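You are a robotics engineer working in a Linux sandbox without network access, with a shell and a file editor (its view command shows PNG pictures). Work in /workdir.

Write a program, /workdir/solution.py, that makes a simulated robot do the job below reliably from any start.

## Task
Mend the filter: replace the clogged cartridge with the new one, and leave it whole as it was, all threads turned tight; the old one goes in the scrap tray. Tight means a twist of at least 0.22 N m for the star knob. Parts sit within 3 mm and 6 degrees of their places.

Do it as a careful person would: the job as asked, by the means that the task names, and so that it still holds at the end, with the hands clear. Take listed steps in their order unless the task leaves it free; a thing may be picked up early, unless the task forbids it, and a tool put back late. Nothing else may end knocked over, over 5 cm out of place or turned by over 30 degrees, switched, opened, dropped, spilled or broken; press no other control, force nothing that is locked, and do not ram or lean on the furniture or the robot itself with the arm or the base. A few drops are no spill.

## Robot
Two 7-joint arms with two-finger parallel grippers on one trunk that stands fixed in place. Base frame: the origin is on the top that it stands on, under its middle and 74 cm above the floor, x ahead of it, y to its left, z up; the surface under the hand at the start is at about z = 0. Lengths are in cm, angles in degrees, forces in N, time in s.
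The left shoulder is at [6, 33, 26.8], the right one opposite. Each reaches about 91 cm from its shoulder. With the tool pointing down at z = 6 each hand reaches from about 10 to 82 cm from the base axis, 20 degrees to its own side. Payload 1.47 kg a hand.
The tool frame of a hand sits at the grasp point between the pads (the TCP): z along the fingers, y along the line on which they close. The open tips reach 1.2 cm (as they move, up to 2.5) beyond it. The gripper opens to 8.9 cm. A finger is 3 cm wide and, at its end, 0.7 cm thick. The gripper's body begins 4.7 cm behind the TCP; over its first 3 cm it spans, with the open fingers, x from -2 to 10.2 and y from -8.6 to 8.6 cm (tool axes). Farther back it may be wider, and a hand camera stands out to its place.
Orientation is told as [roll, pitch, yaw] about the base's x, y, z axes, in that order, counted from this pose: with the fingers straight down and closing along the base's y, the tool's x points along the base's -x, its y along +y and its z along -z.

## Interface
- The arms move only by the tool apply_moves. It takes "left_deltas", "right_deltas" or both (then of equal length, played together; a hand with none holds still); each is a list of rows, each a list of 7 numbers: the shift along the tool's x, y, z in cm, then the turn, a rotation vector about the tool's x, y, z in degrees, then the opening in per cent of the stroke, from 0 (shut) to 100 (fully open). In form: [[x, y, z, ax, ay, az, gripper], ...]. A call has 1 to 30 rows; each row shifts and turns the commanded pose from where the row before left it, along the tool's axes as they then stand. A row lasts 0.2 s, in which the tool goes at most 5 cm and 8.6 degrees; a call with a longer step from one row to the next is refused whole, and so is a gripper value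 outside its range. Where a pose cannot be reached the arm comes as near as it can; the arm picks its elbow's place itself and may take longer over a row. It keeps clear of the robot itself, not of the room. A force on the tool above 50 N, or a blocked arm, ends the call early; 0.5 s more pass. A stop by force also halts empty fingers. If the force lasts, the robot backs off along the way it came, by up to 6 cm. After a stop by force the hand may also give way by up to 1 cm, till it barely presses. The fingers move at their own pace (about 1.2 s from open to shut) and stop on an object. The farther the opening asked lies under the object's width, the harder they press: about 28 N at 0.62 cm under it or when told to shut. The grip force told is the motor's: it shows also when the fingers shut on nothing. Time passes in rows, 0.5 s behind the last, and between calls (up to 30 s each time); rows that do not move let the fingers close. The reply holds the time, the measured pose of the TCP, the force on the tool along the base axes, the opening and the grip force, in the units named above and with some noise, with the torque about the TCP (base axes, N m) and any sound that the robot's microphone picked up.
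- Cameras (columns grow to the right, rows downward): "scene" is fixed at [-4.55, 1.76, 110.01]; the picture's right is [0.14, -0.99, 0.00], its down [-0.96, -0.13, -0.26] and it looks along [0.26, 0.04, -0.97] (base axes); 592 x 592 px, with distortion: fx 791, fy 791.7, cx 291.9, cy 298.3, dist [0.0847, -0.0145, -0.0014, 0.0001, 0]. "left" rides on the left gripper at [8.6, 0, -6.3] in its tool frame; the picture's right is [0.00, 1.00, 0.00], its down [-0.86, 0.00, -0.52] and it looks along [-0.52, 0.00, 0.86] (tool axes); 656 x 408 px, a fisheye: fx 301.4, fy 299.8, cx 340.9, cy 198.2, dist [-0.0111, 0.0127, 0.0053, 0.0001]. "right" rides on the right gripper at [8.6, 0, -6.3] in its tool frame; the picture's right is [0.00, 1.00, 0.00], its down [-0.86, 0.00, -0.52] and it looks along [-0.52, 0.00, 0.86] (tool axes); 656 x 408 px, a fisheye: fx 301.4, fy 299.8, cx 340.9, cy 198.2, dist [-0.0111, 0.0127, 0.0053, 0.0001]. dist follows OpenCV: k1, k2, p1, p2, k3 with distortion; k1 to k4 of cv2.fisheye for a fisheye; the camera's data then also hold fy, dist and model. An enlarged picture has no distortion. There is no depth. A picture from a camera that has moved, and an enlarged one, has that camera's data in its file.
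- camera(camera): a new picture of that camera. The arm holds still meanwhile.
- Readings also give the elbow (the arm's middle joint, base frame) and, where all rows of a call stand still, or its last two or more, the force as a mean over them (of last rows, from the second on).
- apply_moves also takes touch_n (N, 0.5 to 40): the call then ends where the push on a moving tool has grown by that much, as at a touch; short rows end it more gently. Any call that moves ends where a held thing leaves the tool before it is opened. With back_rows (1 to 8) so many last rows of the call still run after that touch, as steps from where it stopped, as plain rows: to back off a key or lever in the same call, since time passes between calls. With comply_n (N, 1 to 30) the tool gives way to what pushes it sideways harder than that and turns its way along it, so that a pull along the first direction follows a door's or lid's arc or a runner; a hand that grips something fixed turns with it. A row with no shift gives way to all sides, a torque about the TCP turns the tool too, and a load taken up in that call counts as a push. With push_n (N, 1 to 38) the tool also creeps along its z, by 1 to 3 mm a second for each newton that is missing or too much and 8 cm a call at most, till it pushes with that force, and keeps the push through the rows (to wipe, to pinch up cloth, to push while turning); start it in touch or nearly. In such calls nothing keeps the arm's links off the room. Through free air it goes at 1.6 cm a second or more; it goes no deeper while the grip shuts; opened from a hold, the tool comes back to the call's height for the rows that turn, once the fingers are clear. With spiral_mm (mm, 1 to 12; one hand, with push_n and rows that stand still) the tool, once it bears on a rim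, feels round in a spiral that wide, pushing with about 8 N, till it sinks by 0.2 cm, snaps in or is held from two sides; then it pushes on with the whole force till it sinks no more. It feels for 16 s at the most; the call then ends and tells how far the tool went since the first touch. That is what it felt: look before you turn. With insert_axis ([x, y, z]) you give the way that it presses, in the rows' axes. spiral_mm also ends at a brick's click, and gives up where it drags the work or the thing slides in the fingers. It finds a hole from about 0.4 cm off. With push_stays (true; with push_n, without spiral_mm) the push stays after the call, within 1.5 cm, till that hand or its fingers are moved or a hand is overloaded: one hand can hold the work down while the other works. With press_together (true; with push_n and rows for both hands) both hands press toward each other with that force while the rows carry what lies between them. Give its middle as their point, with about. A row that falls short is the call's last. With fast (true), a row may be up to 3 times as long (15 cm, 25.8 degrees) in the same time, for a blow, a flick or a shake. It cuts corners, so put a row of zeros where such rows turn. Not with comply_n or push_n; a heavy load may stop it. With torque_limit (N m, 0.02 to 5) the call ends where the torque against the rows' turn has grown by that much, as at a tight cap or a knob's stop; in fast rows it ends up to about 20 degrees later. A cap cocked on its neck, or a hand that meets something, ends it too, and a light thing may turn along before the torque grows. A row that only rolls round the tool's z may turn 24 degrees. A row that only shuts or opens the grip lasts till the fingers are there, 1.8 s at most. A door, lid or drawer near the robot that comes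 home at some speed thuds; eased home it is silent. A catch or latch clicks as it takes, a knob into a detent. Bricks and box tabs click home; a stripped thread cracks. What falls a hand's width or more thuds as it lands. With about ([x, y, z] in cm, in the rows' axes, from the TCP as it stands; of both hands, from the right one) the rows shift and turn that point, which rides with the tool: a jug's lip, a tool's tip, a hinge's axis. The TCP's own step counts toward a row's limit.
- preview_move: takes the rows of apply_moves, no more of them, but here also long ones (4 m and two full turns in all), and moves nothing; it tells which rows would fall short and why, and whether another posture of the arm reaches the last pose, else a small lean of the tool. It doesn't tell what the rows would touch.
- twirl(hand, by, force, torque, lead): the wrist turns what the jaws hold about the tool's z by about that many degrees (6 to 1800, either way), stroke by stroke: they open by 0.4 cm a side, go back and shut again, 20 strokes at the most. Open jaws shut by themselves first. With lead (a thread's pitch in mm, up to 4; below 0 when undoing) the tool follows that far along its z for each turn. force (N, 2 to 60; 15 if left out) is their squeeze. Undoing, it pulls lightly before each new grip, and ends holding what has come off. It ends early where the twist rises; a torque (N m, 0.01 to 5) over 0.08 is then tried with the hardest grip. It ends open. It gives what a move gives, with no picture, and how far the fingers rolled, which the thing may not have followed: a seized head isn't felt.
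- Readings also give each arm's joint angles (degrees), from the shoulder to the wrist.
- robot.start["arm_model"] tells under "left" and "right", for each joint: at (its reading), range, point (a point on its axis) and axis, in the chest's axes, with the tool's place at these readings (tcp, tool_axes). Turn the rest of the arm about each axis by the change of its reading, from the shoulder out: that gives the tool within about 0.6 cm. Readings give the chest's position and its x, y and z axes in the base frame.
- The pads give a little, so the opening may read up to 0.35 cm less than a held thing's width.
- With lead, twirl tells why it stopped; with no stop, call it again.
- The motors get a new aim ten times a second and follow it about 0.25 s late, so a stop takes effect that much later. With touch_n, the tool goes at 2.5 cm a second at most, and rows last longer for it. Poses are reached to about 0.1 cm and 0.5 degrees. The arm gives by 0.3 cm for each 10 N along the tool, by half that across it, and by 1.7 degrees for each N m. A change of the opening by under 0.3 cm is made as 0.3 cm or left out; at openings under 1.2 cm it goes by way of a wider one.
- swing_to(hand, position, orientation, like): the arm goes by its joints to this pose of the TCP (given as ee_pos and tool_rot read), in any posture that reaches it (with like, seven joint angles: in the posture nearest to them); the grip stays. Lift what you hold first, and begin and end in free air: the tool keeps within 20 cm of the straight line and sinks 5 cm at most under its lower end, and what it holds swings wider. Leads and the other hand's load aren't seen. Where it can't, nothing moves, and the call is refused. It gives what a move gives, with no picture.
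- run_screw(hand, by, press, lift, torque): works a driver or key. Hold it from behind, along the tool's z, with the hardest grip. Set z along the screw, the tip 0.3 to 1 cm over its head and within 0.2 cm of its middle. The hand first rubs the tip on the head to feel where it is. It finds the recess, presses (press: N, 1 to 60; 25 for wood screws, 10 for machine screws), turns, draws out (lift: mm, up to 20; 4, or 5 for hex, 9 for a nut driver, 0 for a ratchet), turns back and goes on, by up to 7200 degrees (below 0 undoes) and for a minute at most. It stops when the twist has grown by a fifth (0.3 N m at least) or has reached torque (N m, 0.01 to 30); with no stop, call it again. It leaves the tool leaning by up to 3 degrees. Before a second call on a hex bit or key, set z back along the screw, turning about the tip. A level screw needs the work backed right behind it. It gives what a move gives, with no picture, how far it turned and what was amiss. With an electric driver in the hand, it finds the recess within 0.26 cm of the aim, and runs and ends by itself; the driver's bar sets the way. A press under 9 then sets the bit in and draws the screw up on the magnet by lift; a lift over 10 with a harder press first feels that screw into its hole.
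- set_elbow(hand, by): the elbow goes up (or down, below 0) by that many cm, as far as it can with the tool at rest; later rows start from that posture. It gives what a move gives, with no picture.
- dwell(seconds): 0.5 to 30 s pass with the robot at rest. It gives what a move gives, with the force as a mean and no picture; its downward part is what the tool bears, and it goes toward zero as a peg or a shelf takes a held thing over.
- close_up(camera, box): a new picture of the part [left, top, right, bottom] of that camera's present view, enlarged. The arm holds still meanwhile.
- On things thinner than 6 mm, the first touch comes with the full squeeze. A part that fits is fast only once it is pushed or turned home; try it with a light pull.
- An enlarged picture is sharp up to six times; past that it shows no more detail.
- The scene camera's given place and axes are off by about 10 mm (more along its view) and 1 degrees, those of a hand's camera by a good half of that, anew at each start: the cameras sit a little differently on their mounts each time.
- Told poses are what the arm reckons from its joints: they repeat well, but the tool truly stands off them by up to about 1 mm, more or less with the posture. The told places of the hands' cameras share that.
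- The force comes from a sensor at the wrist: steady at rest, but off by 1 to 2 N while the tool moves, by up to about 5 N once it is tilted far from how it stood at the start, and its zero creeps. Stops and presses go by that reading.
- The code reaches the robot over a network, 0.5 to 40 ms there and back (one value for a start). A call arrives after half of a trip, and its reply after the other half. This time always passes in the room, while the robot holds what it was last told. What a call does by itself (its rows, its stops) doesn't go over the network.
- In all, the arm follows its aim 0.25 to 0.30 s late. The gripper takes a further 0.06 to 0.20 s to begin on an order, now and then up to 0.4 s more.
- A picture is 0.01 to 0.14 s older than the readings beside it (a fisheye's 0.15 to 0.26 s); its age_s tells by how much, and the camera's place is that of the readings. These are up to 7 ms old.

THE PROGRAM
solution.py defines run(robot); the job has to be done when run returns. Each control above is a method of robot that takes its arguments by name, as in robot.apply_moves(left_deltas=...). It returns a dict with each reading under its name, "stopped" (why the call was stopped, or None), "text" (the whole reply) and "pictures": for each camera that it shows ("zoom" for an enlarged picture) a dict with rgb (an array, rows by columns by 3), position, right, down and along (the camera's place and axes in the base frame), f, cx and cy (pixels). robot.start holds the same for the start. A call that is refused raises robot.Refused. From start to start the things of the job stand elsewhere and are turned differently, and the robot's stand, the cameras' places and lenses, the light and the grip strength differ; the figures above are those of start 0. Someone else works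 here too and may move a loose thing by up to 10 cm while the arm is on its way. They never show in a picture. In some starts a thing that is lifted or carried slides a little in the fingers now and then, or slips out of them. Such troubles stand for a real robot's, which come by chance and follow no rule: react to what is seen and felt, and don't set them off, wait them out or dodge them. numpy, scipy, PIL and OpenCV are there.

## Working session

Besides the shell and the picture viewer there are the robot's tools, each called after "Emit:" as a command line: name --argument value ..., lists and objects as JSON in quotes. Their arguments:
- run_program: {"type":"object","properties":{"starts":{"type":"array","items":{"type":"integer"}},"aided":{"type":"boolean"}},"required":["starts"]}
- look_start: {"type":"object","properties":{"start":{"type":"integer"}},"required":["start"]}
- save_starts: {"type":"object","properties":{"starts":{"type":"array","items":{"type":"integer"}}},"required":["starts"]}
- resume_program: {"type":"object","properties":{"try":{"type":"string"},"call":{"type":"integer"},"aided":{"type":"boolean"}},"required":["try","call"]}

Start 0 reads:
time: 0.0
left_ee_pos: [23.31, 69.11, 40.74]
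left_tool_rot: [0.0, 0.0, 0.0]
left_force: [0.0, 0.0, 0.0]
left_ft_torque: [0.0, 0.0, 0.0]
left_finger_gap: 8.88
left_grasp_force: 0.0
left_joint angles: [-88.7, -14.1, 20.2, 101.1, 4.8, 92.1, 111.1]
left_elbow: [7.81, 30.6, 56.4]
right_ee_pos: [39.06, 2.3, 38.74]
right_tool_rot: [0.0, 0.1, 0.1]
right_force: [0.0, 0.0, 0.0]
right_ft_torque: [0.0, 0.0, 0.0]
right_finger_gap: 8.88
right_grasp_force: 0.2
right_joint angles: [41.7, 2.4, 5.3, 87.9, -0.2, 89.8, -133.1]
right_elbow: [10.5, -28.29, 55.92]
chest position: [0.02, -0.01, 26.8]
chest axes: [[1.0, -0.0002, 0.0], [0.0002, 1.0, 0.0], [0.0, 0.0, 1.0]]
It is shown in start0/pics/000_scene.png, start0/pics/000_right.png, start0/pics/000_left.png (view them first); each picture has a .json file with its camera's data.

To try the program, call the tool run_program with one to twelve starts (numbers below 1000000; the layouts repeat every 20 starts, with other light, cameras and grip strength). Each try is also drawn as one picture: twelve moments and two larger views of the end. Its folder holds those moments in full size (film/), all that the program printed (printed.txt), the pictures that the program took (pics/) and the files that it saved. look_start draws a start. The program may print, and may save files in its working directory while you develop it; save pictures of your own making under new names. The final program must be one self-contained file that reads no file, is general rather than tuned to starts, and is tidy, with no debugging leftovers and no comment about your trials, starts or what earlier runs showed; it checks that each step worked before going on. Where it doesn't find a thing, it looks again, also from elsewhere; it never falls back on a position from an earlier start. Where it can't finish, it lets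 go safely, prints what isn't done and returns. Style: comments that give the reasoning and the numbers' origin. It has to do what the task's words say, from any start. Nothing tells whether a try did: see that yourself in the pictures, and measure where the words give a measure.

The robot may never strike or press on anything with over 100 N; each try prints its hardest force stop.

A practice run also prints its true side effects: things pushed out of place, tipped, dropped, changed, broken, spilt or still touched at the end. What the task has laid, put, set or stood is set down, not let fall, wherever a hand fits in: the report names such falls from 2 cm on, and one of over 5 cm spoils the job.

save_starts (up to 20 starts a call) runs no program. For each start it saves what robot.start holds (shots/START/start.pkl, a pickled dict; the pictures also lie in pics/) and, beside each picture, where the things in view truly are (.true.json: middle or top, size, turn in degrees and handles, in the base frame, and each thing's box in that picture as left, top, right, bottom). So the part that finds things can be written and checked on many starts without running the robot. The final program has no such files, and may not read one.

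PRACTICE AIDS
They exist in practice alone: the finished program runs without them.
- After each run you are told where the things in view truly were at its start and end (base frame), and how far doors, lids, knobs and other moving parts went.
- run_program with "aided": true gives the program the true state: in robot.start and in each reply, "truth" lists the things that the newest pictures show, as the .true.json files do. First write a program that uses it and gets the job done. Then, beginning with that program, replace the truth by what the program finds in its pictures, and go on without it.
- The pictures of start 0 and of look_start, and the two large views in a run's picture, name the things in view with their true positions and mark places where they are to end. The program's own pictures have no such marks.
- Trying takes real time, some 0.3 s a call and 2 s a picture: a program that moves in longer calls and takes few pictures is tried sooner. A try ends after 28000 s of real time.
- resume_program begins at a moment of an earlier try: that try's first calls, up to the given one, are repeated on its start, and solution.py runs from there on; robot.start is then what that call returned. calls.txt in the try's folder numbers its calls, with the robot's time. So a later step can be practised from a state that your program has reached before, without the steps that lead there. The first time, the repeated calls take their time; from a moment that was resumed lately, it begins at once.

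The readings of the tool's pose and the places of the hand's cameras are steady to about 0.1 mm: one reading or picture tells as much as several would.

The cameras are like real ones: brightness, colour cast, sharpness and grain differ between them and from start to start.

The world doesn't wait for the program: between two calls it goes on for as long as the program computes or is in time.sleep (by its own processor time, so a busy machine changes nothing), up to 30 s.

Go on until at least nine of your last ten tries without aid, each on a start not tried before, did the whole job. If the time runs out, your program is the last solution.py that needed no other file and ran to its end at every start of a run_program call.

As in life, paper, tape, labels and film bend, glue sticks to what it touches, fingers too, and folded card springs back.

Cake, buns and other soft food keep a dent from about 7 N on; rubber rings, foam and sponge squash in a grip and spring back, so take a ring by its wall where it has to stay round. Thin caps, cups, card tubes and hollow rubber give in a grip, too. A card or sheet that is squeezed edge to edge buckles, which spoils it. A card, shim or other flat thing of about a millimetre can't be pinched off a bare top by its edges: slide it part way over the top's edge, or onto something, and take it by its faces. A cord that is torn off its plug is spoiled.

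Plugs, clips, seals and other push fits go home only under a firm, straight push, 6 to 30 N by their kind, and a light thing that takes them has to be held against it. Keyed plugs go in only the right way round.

```bash
cd /workdir; ls -laR . | head -50; cat start0/pics/*.json; nproc; free -g; python3 -V; pip list 2>/dev/null
```

```text
.:
total 16
drwxr-xr-x  4 agent agent 4096 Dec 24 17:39 .
drwxr-xr-x 22 root  root  4096 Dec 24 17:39 ..
drwxr-xr-x  2 agent agent 4096 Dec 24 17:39 pics
drwxr-xr-x  3 agent agent 4096 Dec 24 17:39 start0

./pics:
total 8
drwxr-xr-x 2 agent agent 4096 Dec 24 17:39 .
drwxr-xr-x 4 agent agent 4096 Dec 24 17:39 ..

./start0:
total 12
drwxr-xr-x 3 agent agent 4096 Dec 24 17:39 .
drwxr-xr-x 4 agent agent 4096 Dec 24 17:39 ..
drwxr-xr-x 2 agent agent 4096 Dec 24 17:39 pics

./start0/pics:
total 1108
drwxr-xr-x 2 agent agent   4096 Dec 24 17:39 .
drwxr-xr-x 3 agent agent   4096 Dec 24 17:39 ..
-rw-r--r-- 1 agent agent    268 Jan  1  1970 000_left.json
-rw-r--r-- 1 agent agent 311013 Jan  1  1970 000_left.png
-rw-r--r-- 1 agent agent    267 Jan  1  1970 000_right.json
-rw-r--r-- 1 agent agent 389121 Jan  1  1970 000_right.png
-rw-r--r-- 1 agent agent    273 Jan  1  1970 000_scene.json
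-rw-r--r-- 1 agent agent 407136 Jan  1  1970 000_scene.png
{"position": [14.76, 69.15, 47.03], "right": [-0.0008, 1.0, 0.0003], "down": [0.8557, 0.0006, 0.5176], "along": [0.5176, 0.0007, -0.8557], "f": 301.4, "cx": 340.9, "cy": 198.2, "fy": 299.8, "dist": [-0.0111, 0.0127, 0.0053, 0.0001], "model": "fisheye", "age_s": 0.174}{"position": [30.32, 2.35, 45.1], "right": [-0.0037, 1.0, -0.0003], "down": [0.8563, 0.0033, 0.5163], "along": [0.5163, 0.0016, -0.8564], "f": 301.4, "cx": 340.9, "cy": 198.2, "fy": 299.8, "dist": [-0.0111, 0.0127, 0.0053, 0.0001], "model": "fisheye", "age_s": 0.207}{"position": [-4.55, 1.76, 110.01], "right": [0.1387, -0.9903, 0.0], "down": [-0.9566, -0.1339, -0.2587], "along": [0.2562, 0.0359, -0.966], "f": 791.0, "cx": 291.9, "cy": 298.3, "fy": 791.7, "dist": [0.0847, -0.0145, -0.0014, 0.0001, 0], "model": "radial", "age_s": 0.096}2
               total        used        free      shared  buff/cache   available
Mem:               3           0           3           0           0           3
Swap:              0           0           0
Python 3.13.15
```

View /workdir/start0/pics/000_scene.png

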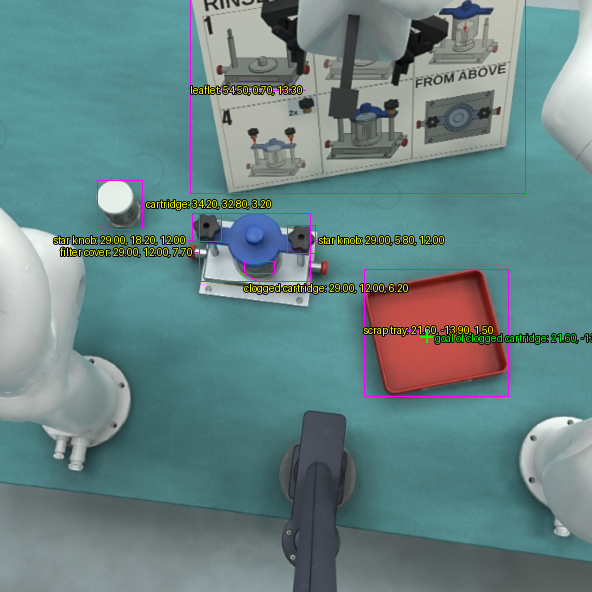

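View /workdir/start0/pics/000_right.png

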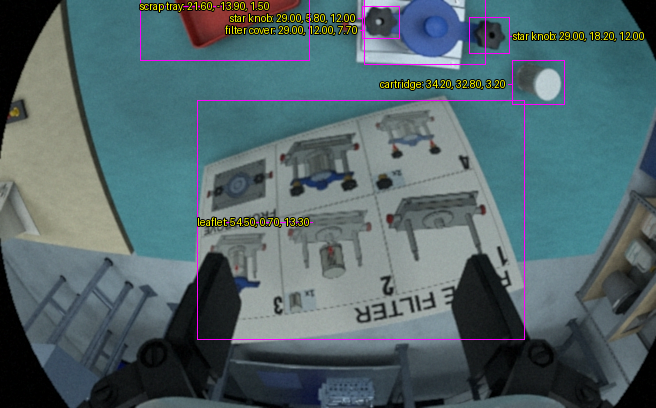

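View /workdir/start0/pics/000_left.png

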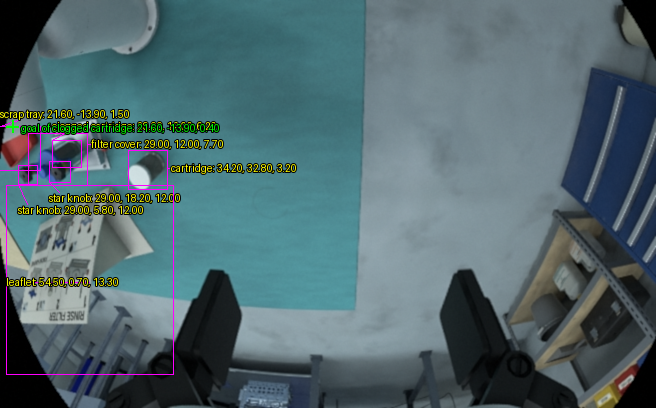

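Emit:
save_starts --starts '[0,1,2,3,4,5,6,7,8,9,10,11,12,13,14,15,16,17,18,19]'

```text
shots/0: start.pkl, pics/000_scene.true.json, pics/000_right.true.json, pics/000_left.true.json
shots/1: start.pkl, pics/000_scene.true.json, pics/000_right.true.json, pics/000_left.true.json
shots/2: start.pkl, pics/000_scene.true.json, pics/000_right.true.json, pics/000_left.true.json
shots/3: start.pkl, pics/000_scene.true.json, pics/000_right.true.json, pics/000_left.true.json
shots/4: start.pkl, pics/000_scene.true.json, pics/000_right.true.json, pics/000_left.true.json
shots/5: start.pkl, pics/000_scene.true.json, pics/000_right.true.json, pics/000_left.true.json
shots/6: start.pkl, pics/000_scene.true.json, pics/000_right.true.json, pics/000_left.true.json
shots/7: start.pkl, pics/000_scene.true.json, pics/000_right.true.json, pics/000_left.true.json
shots/8: start.pkl, pics/000_scene.true.json, pics/000_right.true.json, pics/000_left.true.json
shots/9: start.pkl, pics/000_scene.true.json, pics/000_right.true.json, pics/000_left.true.json
shots/10: start.pkl, pics/000_scene.true.json, pics/000_right.true.json, pics/000_left.true.json
shots/11: start.pkl, pics/000_scene.true.json, pics/000_right.true.json, pics/000_left.true.json
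shots/12: start.pkl, pics/000_scene.true.json, pics/000_right.true.json, pics/000_left.true.json
shots/13: start.pkl, pics/000_scene.true.json, pics/000_right.true.json, pics/000_left.true.json
shots/14: start.pkl, pics/000_scene.true.json, pics/000_right.true.json, pics/000_left.true.json
shots/15: start.pkl, pics/000_scene.true.json, pics/000_right.true.json, pics/000_left.true.json
shots/16: start.pkl, pics/000_scene.true.json, pics/000_right.true.json, pics/000_left.true.json
shots/17: start.pkl, pics/000_scene.true.json, pics/000_right.true.json, pics/000_left.true.json
shots/18: start.pkl, pics/000_scene.true.json, pics/000_right.true.json, pics/000_left.true.json
shots/19: start.pkl, pics/000_scene.true.json, pics/000_right.true.json, pics/000_left.true.json
```

```bash
cd /workdir; ls shots/0 shots/0/pics; cat shots/0/pics/000_scene.true.json; echo; python3 -c "
import pickle
d=pickle.load(open('shots/0/start.pkl','rb'))
for k,v in d.items():
    if k=='pictures':
        for c,p in v.items(): print(c,{a:(b if a!='rgb' else b.shape) for a,b in p.items()})
    else: print(k,repr(v))
"
python3 -c "
import cv2,scipy,numpy,PIL;print(cv2.__version__,scipy.__version__,numpy.__version__,PIL.__version__)"
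python3 -c "import matplotlib; print(matplotlib.__version__)"
```

```text
shots/0:
pics
start.pkl

shots/0/pics:
000_left.json
000_left.png
000_left.true.json
000_right.json
000_right.png
000_right.true.json
000_scene.json
000_scene.png
000_scene.true.json
{"time_s": 0.0, "things": [{"name": "cartridge", "centre": [34.2, 32.8, 3.2], "size": [5.0, 5.0, 6.4], "yaw": 28.0, "tilt": 0, "foot_top_z": [0.0, 6.4], "box": [97, 180, 142, 229]}, {"name": "filter cover", "centre": [29.0, 12.0, 7.7], "size": [14.8, 7.4, 10.5], "yaw": -90.0, "tilt": 0, "foot_top_z": [2.4, 12.9], "box": [199, 213, 310, 281]}, {"name": "star knob", "centre": [29.0, 18.2, 12.0], "size": [3.4, 3.4, 3.0], "yaw": -90.0, "tilt": 0, "foot_top_z": [10.5, 13.5], "box": [192, 213, 221, 241]}, {"name": "star knob", "centre": [29.0, 5.8, 12.0], "size": [3.4, 3.4, 3.0], "yaw": -90.0, "tilt": 0, "foot_top_z": [10.5, 13.5], "box": [287, 225, 315, 253]}, {"name": "clogged cartridge", "centre": [29.0, 12.0, 6.2], "size": [5.0, 5.0, 6.4], "yaw": -90.0, "tilt": 0, "foot_top_z": [3.0, 9.4], "box": [244, 261, 274, 273]}, {"name": "scrap tray", "top": [21.6, -13.9, 0.4], "size": [15.8, 13.8], "yaw": -72.0}, {"name": "leaflet", "centre": [54.5, 0.7, 13.3], "size": [42.0, 19.3, 26.5], "yaw": -73.0, "tilt": 0, "foot_top_z": [0.0, 26.5], "box": [190, -7, 525, 193]}, {"name": "scrap tray", "centre": [21.6, -13.9, 1.5], "size": [17.0, 15.0, 3.0], "yaw": -72.0, "tilt": 0, "foot_top_z": [0.0, 3.0], "box": [364, 269, 508, 396]}]}
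stopped None
text 'time: 0.0\nleft_ee_pos: [23.31, 69.11, 40.74]\nleft_tool_rot: [0.0, 0.0, 0.0]\nleft_force: [0.0, 0.0, 0.0]\nleft_ft_torque: [0.0, 0.0, 0.0]\nleft_finger_gap: 8.88\nleft_grasp_force: 0.0\nleft_joint angles: [-88.7, -14.1, 20.2, 101.1, 4.8, 92.1, 111.1]\nleft_elbow: [7.81, 30.6, 56.4]\nright_ee_pos: [39.06, 2.3, 38.74]\nright_tool_rot: [0.0, 0.1, 0.1]\nright_force: [0.0, 0.0, 0.0]\nright_ft_torque: [0.0, 0.0, 0.0]\nright_finger_gap: 8.88\nright_grasp_force: 0.2\nright_joint angles: [41.7, 2.4, 5.3, 87.9, -0.2, 89.8, -133.1]\nright_elbow: [10.5, -28.29, 55.92]\nchest position: [0.02, -0.01, 26.8]\nchest axes: [[1.0, -0.0002, 0.0], [0.0002, 1.0, 0.0], [0.0, 0.0, 1.0]]'
time 0.0
left_ee_pos [23.31, 69.11, 40.74]
left_tool_rot [0.0, 0.0, 0.0]
left_force [0.0, 0.0, 0.0]
left_ft_torque [0.0, 0.0, 0.0]
left_finger_gap 8.88
left_grasp_force 0.0
left_joint angles [-88.7, -14.1, 20.2, 101.1, 4.8, 92.1, 111.1]
left_elbow [7.81, 30.6, 56.4]
right_ee_pos [39.06, 2.3, 38.74]
right_tool_rot [0.0, 0.1, 0.1]
right_force [0.0, 0.0, 0.0]
right_ft_torque [0.0, 0.0, 0.0]
right_finger_gap 8.88
right_grasp_force 0.2
right_joint angles [41.7, 2.4, 5.3, 87.9, -0.2, 89.8, -133.1]
right_elbow [10.5, -28.29, 55.92]
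chest position [0.02, -0.01, 26.8]
chest axes [[1.0, -0.0002, 0.0], [0.0002, 1.0, 0.0], [0.0, 0.0, 1.0]]
scene {'position': array([ -4.55,   1.76, 110.01]), 'right': array([ 0.1387, -0.9903,  0.    ]), 'down': array([-0.9566, -0.1339, -0.2587]), 'along': array([ 0.2562,  0.0359, -0.966 ]), 'f': 791.0, 'cx': 291.9, 'cy': 298.3, 'fy': 791.7, 'dist': array([ 0.0847, -0.0145, -0.0014,  0.0001,  0.    ]), 'model': 'radial', 'age_s': 0.096, 'rgb': (592, 592, 3)}
right {'position': array([30.32,  2.35, 45.1 ]), 'right': array([-3.7e-03,  1.0e+00, -3.0e-04]), 'down': array([0.8563, 0.0033, 0.5163]), 'along': array([ 0.5163,  0.0016, -0.8564]), 'f': 301.4, 'cx': 340.9, 'cy': 198.2, 'fy': 299.8, 'dist': array([-0.0111,  0.0127,  0.0053,  0.0001]), 'model': 'fisheye', 'age_s': 0.207, 'rgb': (408, 656, 3)}
left {'position': array([14.76, 69.15, 47.03]), 'right': array([-8.e-04,  1.e+00,  3.e-04]), 'down': array([8.557e-01, 6.000e-04, 5.176e-01]), 'along': array([ 5.176e-01,  7.000e-04, -8.557e-01]), 'f': 301.4, 'cx': 340.9, 'cy': 198.2, 'fy': 299.8, 'dist': array([-0.0111,  0.0127,  0.0053,  0.0001]), 'model': 'fisheye', 'age_s': 0.174, 'rgb': (408, 656, 3)}
arm_model {'left': {'at': [-88.73, -14.11, 20.18, 101.14, 4.84, 92.12, 111.07], 'range': [[-175.0, 175.0], [-116.0, 118.0], [-175.0, 175.0], [-3.0, 181.0], [-175.0, 175.0], [-95.0, 178.0], [-175.0, 175.0]], 'point': [[6.0, 33.0, 0.0], [6.0, 33.0, 0.0], [5.84, 25.86, 28.42], [7.76, 30.59, 29.62], [20.57, 62.03, 38.61], [20.57, 62.03, 38.61], [23.3, 69.12, 28.91]], 'axis': [[0.0, 0.0, -1.0], [-0.9998, 0.0222, 0.0], [0.0054, 0.2438, -0.9698], [-0.931, 0.3553, 0.0841], [-0.3592, -0.9325, -0.0372], [-0.9331, 0.3595, -0.0002], [-0.0003, -0.0002, 1.0]], 'slides': [False, False, False, False, False, False, False], 'tcp': [23.31, 69.13,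 13.93], 'tool_axes': [[-1.0, 0.0001, -0.0003], [0.0001, 1.0, 0.0002], [0.0003, 0.0002, -1.0]]}, 'right': {'at': [41.74, 2.44, 5.31, 87.86, -0.2, 89.77, -133.11], 'range': [[-175.0, 175.0], [-116.0, 118.0], [-175.0, 175.0], [-3.0, 181.0], [-175.0, 175.0], [-95.0, 178.0], [-175.0, 175.0]], 'point': [[6.0, -33.0, 0.0], [6.0, -33.0, 0.0], [6.93, -32.17, 29.28], [10.51, -28.33, 29.05], [33.9, -3.26, 36.63], [33.9, -3.26, 36.63], [39.06, 2.3, 26.92]], 'axis': [[0.0, 0.0, 1.0], [-0.6657, 0.7462, 0.0], [0.0318, 0.0284, 0.9991], [-0.7318, 0.6815, 0.0039], [0.6815, 0.7318, -0.0052], [-0.7318, 0.6815, 0.0005], [-0.0012, -0.0005, -1.0]], 'slides': [False, False, False, False, False, False, False], 'tcp': [39.05, 2.29, 11.94], 'tool_axes': [[-1.0, -0.0026, 0.0012], [-0.0026, 1.0, -0.0005], [-0.0012, -0.0005, -1.0]]}}
4.12.0 1.16.1 2.3.5 12.3.0Traceback (most recent call last):
  File "<string>", line 1, in <module>
    import matplotlib; print(matplotlib.__version__)
    ^^^^^^^^^^^^^^^^^
ModuleNotFoundError: No module named 'matplotlib'
```

```bash
cd /workdir; mkdir -p v; cat > mont.py <<'E'
import pickle,cv2,numpy as np
ims=[]
for s in range(20):
    d=pickle.load(open(f'shots/{s}/start.pkl','rb'))
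    im=d['pictures']['scene']['rgb'][...,::-1].copy()
    cv2.putText(im,str(s),(10,40),0,1.3,(0,255,255),3)
    ims.append(im)
for k in range(0,20,6):
    sub=ims[k:k+6]
    while len(sub)<6: sub.append(np.zeros_like(ims[0]))
    sub=[cv2.resize(i,(592,592)) for i in sub]
    cv2.imwrite(f'v/m{k//6}.png',np.vstack([np.hstack(sub[:3]),np.hstack(sub[3:])]))
E
python3 mont.py
python3 - <<'E'
import json,pickle
for s in range(20):
    T={}
    d=pickle.load(open(f'/workdir/shots/{s}/start.pkl','rb'))
    print(s,d['left_ee_pos'],d['left_tool_rot'],d['right_ee_pos'],d['right_tool_rot'],d['pictures']['scene']['position'],d['pictures']['scene']['rgb'].shape,d['pictures']['scene']['f'])
E
```

```text
0 [23.31, 69.11, 40.74] [0.0, 0.0, 0.0] [39.06, 2.3, 38.74] [0.0, 0.1, 0.1] [ -4.55   1.76 110.01] (592, 592, 3) 791.0
1 [38.17, 8.85, 33.9] [0.0, 0.0, 0.1] [34.28, -18.9, 35.03] [0.0, 0.0, 0.0] [ 21.25 -71.72  74.42] (592, 592, 3) 531.1
2 [31.66, 4.96, 38.07] [0.0, 0.0, 0.0] [34.34, -18.65, 39.22] [0.1, 0.1, -0.3] [16.93 58.01 63.25] (592, 592, 3) 662.3
3 [40.85, 21.76, 31.62] [0.0, -0.1, 0.1] [38.08, -9.13, 38.79] [0.0, 0.0, 0.0] [-33.32  42.36  64.97] (592, 592, 3) 547.3
4 [28.71, 26.65, 40.55] [0.0, -0.1, 0.0] [31.78, -4.08, 36.78] [0.0, 0.0, 0.0] [-34.12 -25.09  77.9 ] (592, 592, 3) 758.8
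5 [36.55, 13.91, 31.12] [0.0, 0.1, 0.0] [34.8, -17.82, 41.26] [-0.1, 0.1, 0.0] [-15.99 -46.24  89.81] (592, 592, 3) 791.0
6 [29.34, 25.95, 41.39] [0.0, 0.0, 0.0] [39.14, -0.37, 41.82] [0.0, 0.1, 0.0] [-7.73 16.26 94.8 ] (592, 592, 3) 615.4
7 [40.92, 46.57, 34.0] [0.0, 0.0, 0.0] [39.14, 1.98, 39.53] [0.0, 0.0, -0.1] [-10.66  89.37  37.56] (592, 592, 3) 614.9
8 [31.89, 22.67, 40.38] [0.0, 0.0, 0.0] [31.93, -2.87, 38.76] [0.0, 0.0, 0.0] [ -3.98  -2.95 101.24] (592, 592, 3) 665.2
9 [34.83, 30.5, 40.82] [0.0, -0.1, 0.0] [38.96, -3.97, 32.97] [0.0, 0.0, 0.0] [  6.01  -0.11 104.64] (592, 592, 3) 658.6
10 [37.06, 12.69, 38.97] [0.1, 0.0, 0.0] [36.07, -15.28, 38.34] [0.0, 0.0, 0.0] [ 6.52 64.91 47.41] (592, 592, 3) 747.3
11 [37.73, 26.85, 35.64] [0.1, -0.2, 0.1] [38.23, -8.58, 36.68] [0.0, 0.0, -0.1] [-27.92 -49.59  70.91] (592, 592, 3) 791.0
12 [33.68, 20.04, 36.3] [0.3, 0.0, -0.1] [37.89, -9.87, 40.58] [-0.1, -0.1, -0.1] [  9.5  -71.61  61.36] (592, 592, 3) 677.0
13 [41.19, 32.6, 38.14] [0.0, -0.1, -0.2] [46.25, -2.13, 38.79] [0.0, 0.0, 0.0] [-17.14  49.31  79.18] (592, 592, 3) 703.6
14 [35.41, 16.64, 34.1] [0.1, 0.0, 0.0] [36.13, -15.1, 33.19] [0.0, 0.0, 0.0] [-22.31  40.08  80.9 ] (592, 592, 3) 678.9
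15 [33.19, 20.97, 35.39] [0.0, -0.1, 0.0] [45.97, -5.46, 35.76] [0.0, -0.1, 0.0] [16.53 63.86 68.98] (592, 592, 3) 791.0
16 [36.35, 14.41, 31.51] [0.0, 0.0, -0.2] [37.61, -10.98, 41.26] [0.0, 0.0, -0.1] [-13.12  31.77  90.14] (592, 592, 3) 750.5
17 [37.71, 10.47, 38.01] [0.0, 0.0, 0.0] [33.04, -21.04, 39.17] [0.0, 0.0, 0.0] [-20.51  10.22 139.69] (592, 592, 3) 791.0
18 [38.78, 5.43, 33.16] [0.0, 0.1, 0.0] [34.18, -31.21, 40.14] [0.2, -0.2, 0.1] [ 1.31 62.17 67.02] (592, 592, 3) 559.6
19 [35.31, 16.92, 34.22] [0.1, -0.1, 0.0] [37.38, -11.71, 34.73] [0.0, 0.0, -0.1] [-17.97 -31.76  86.61] (592, 592, 3) 791.0
```

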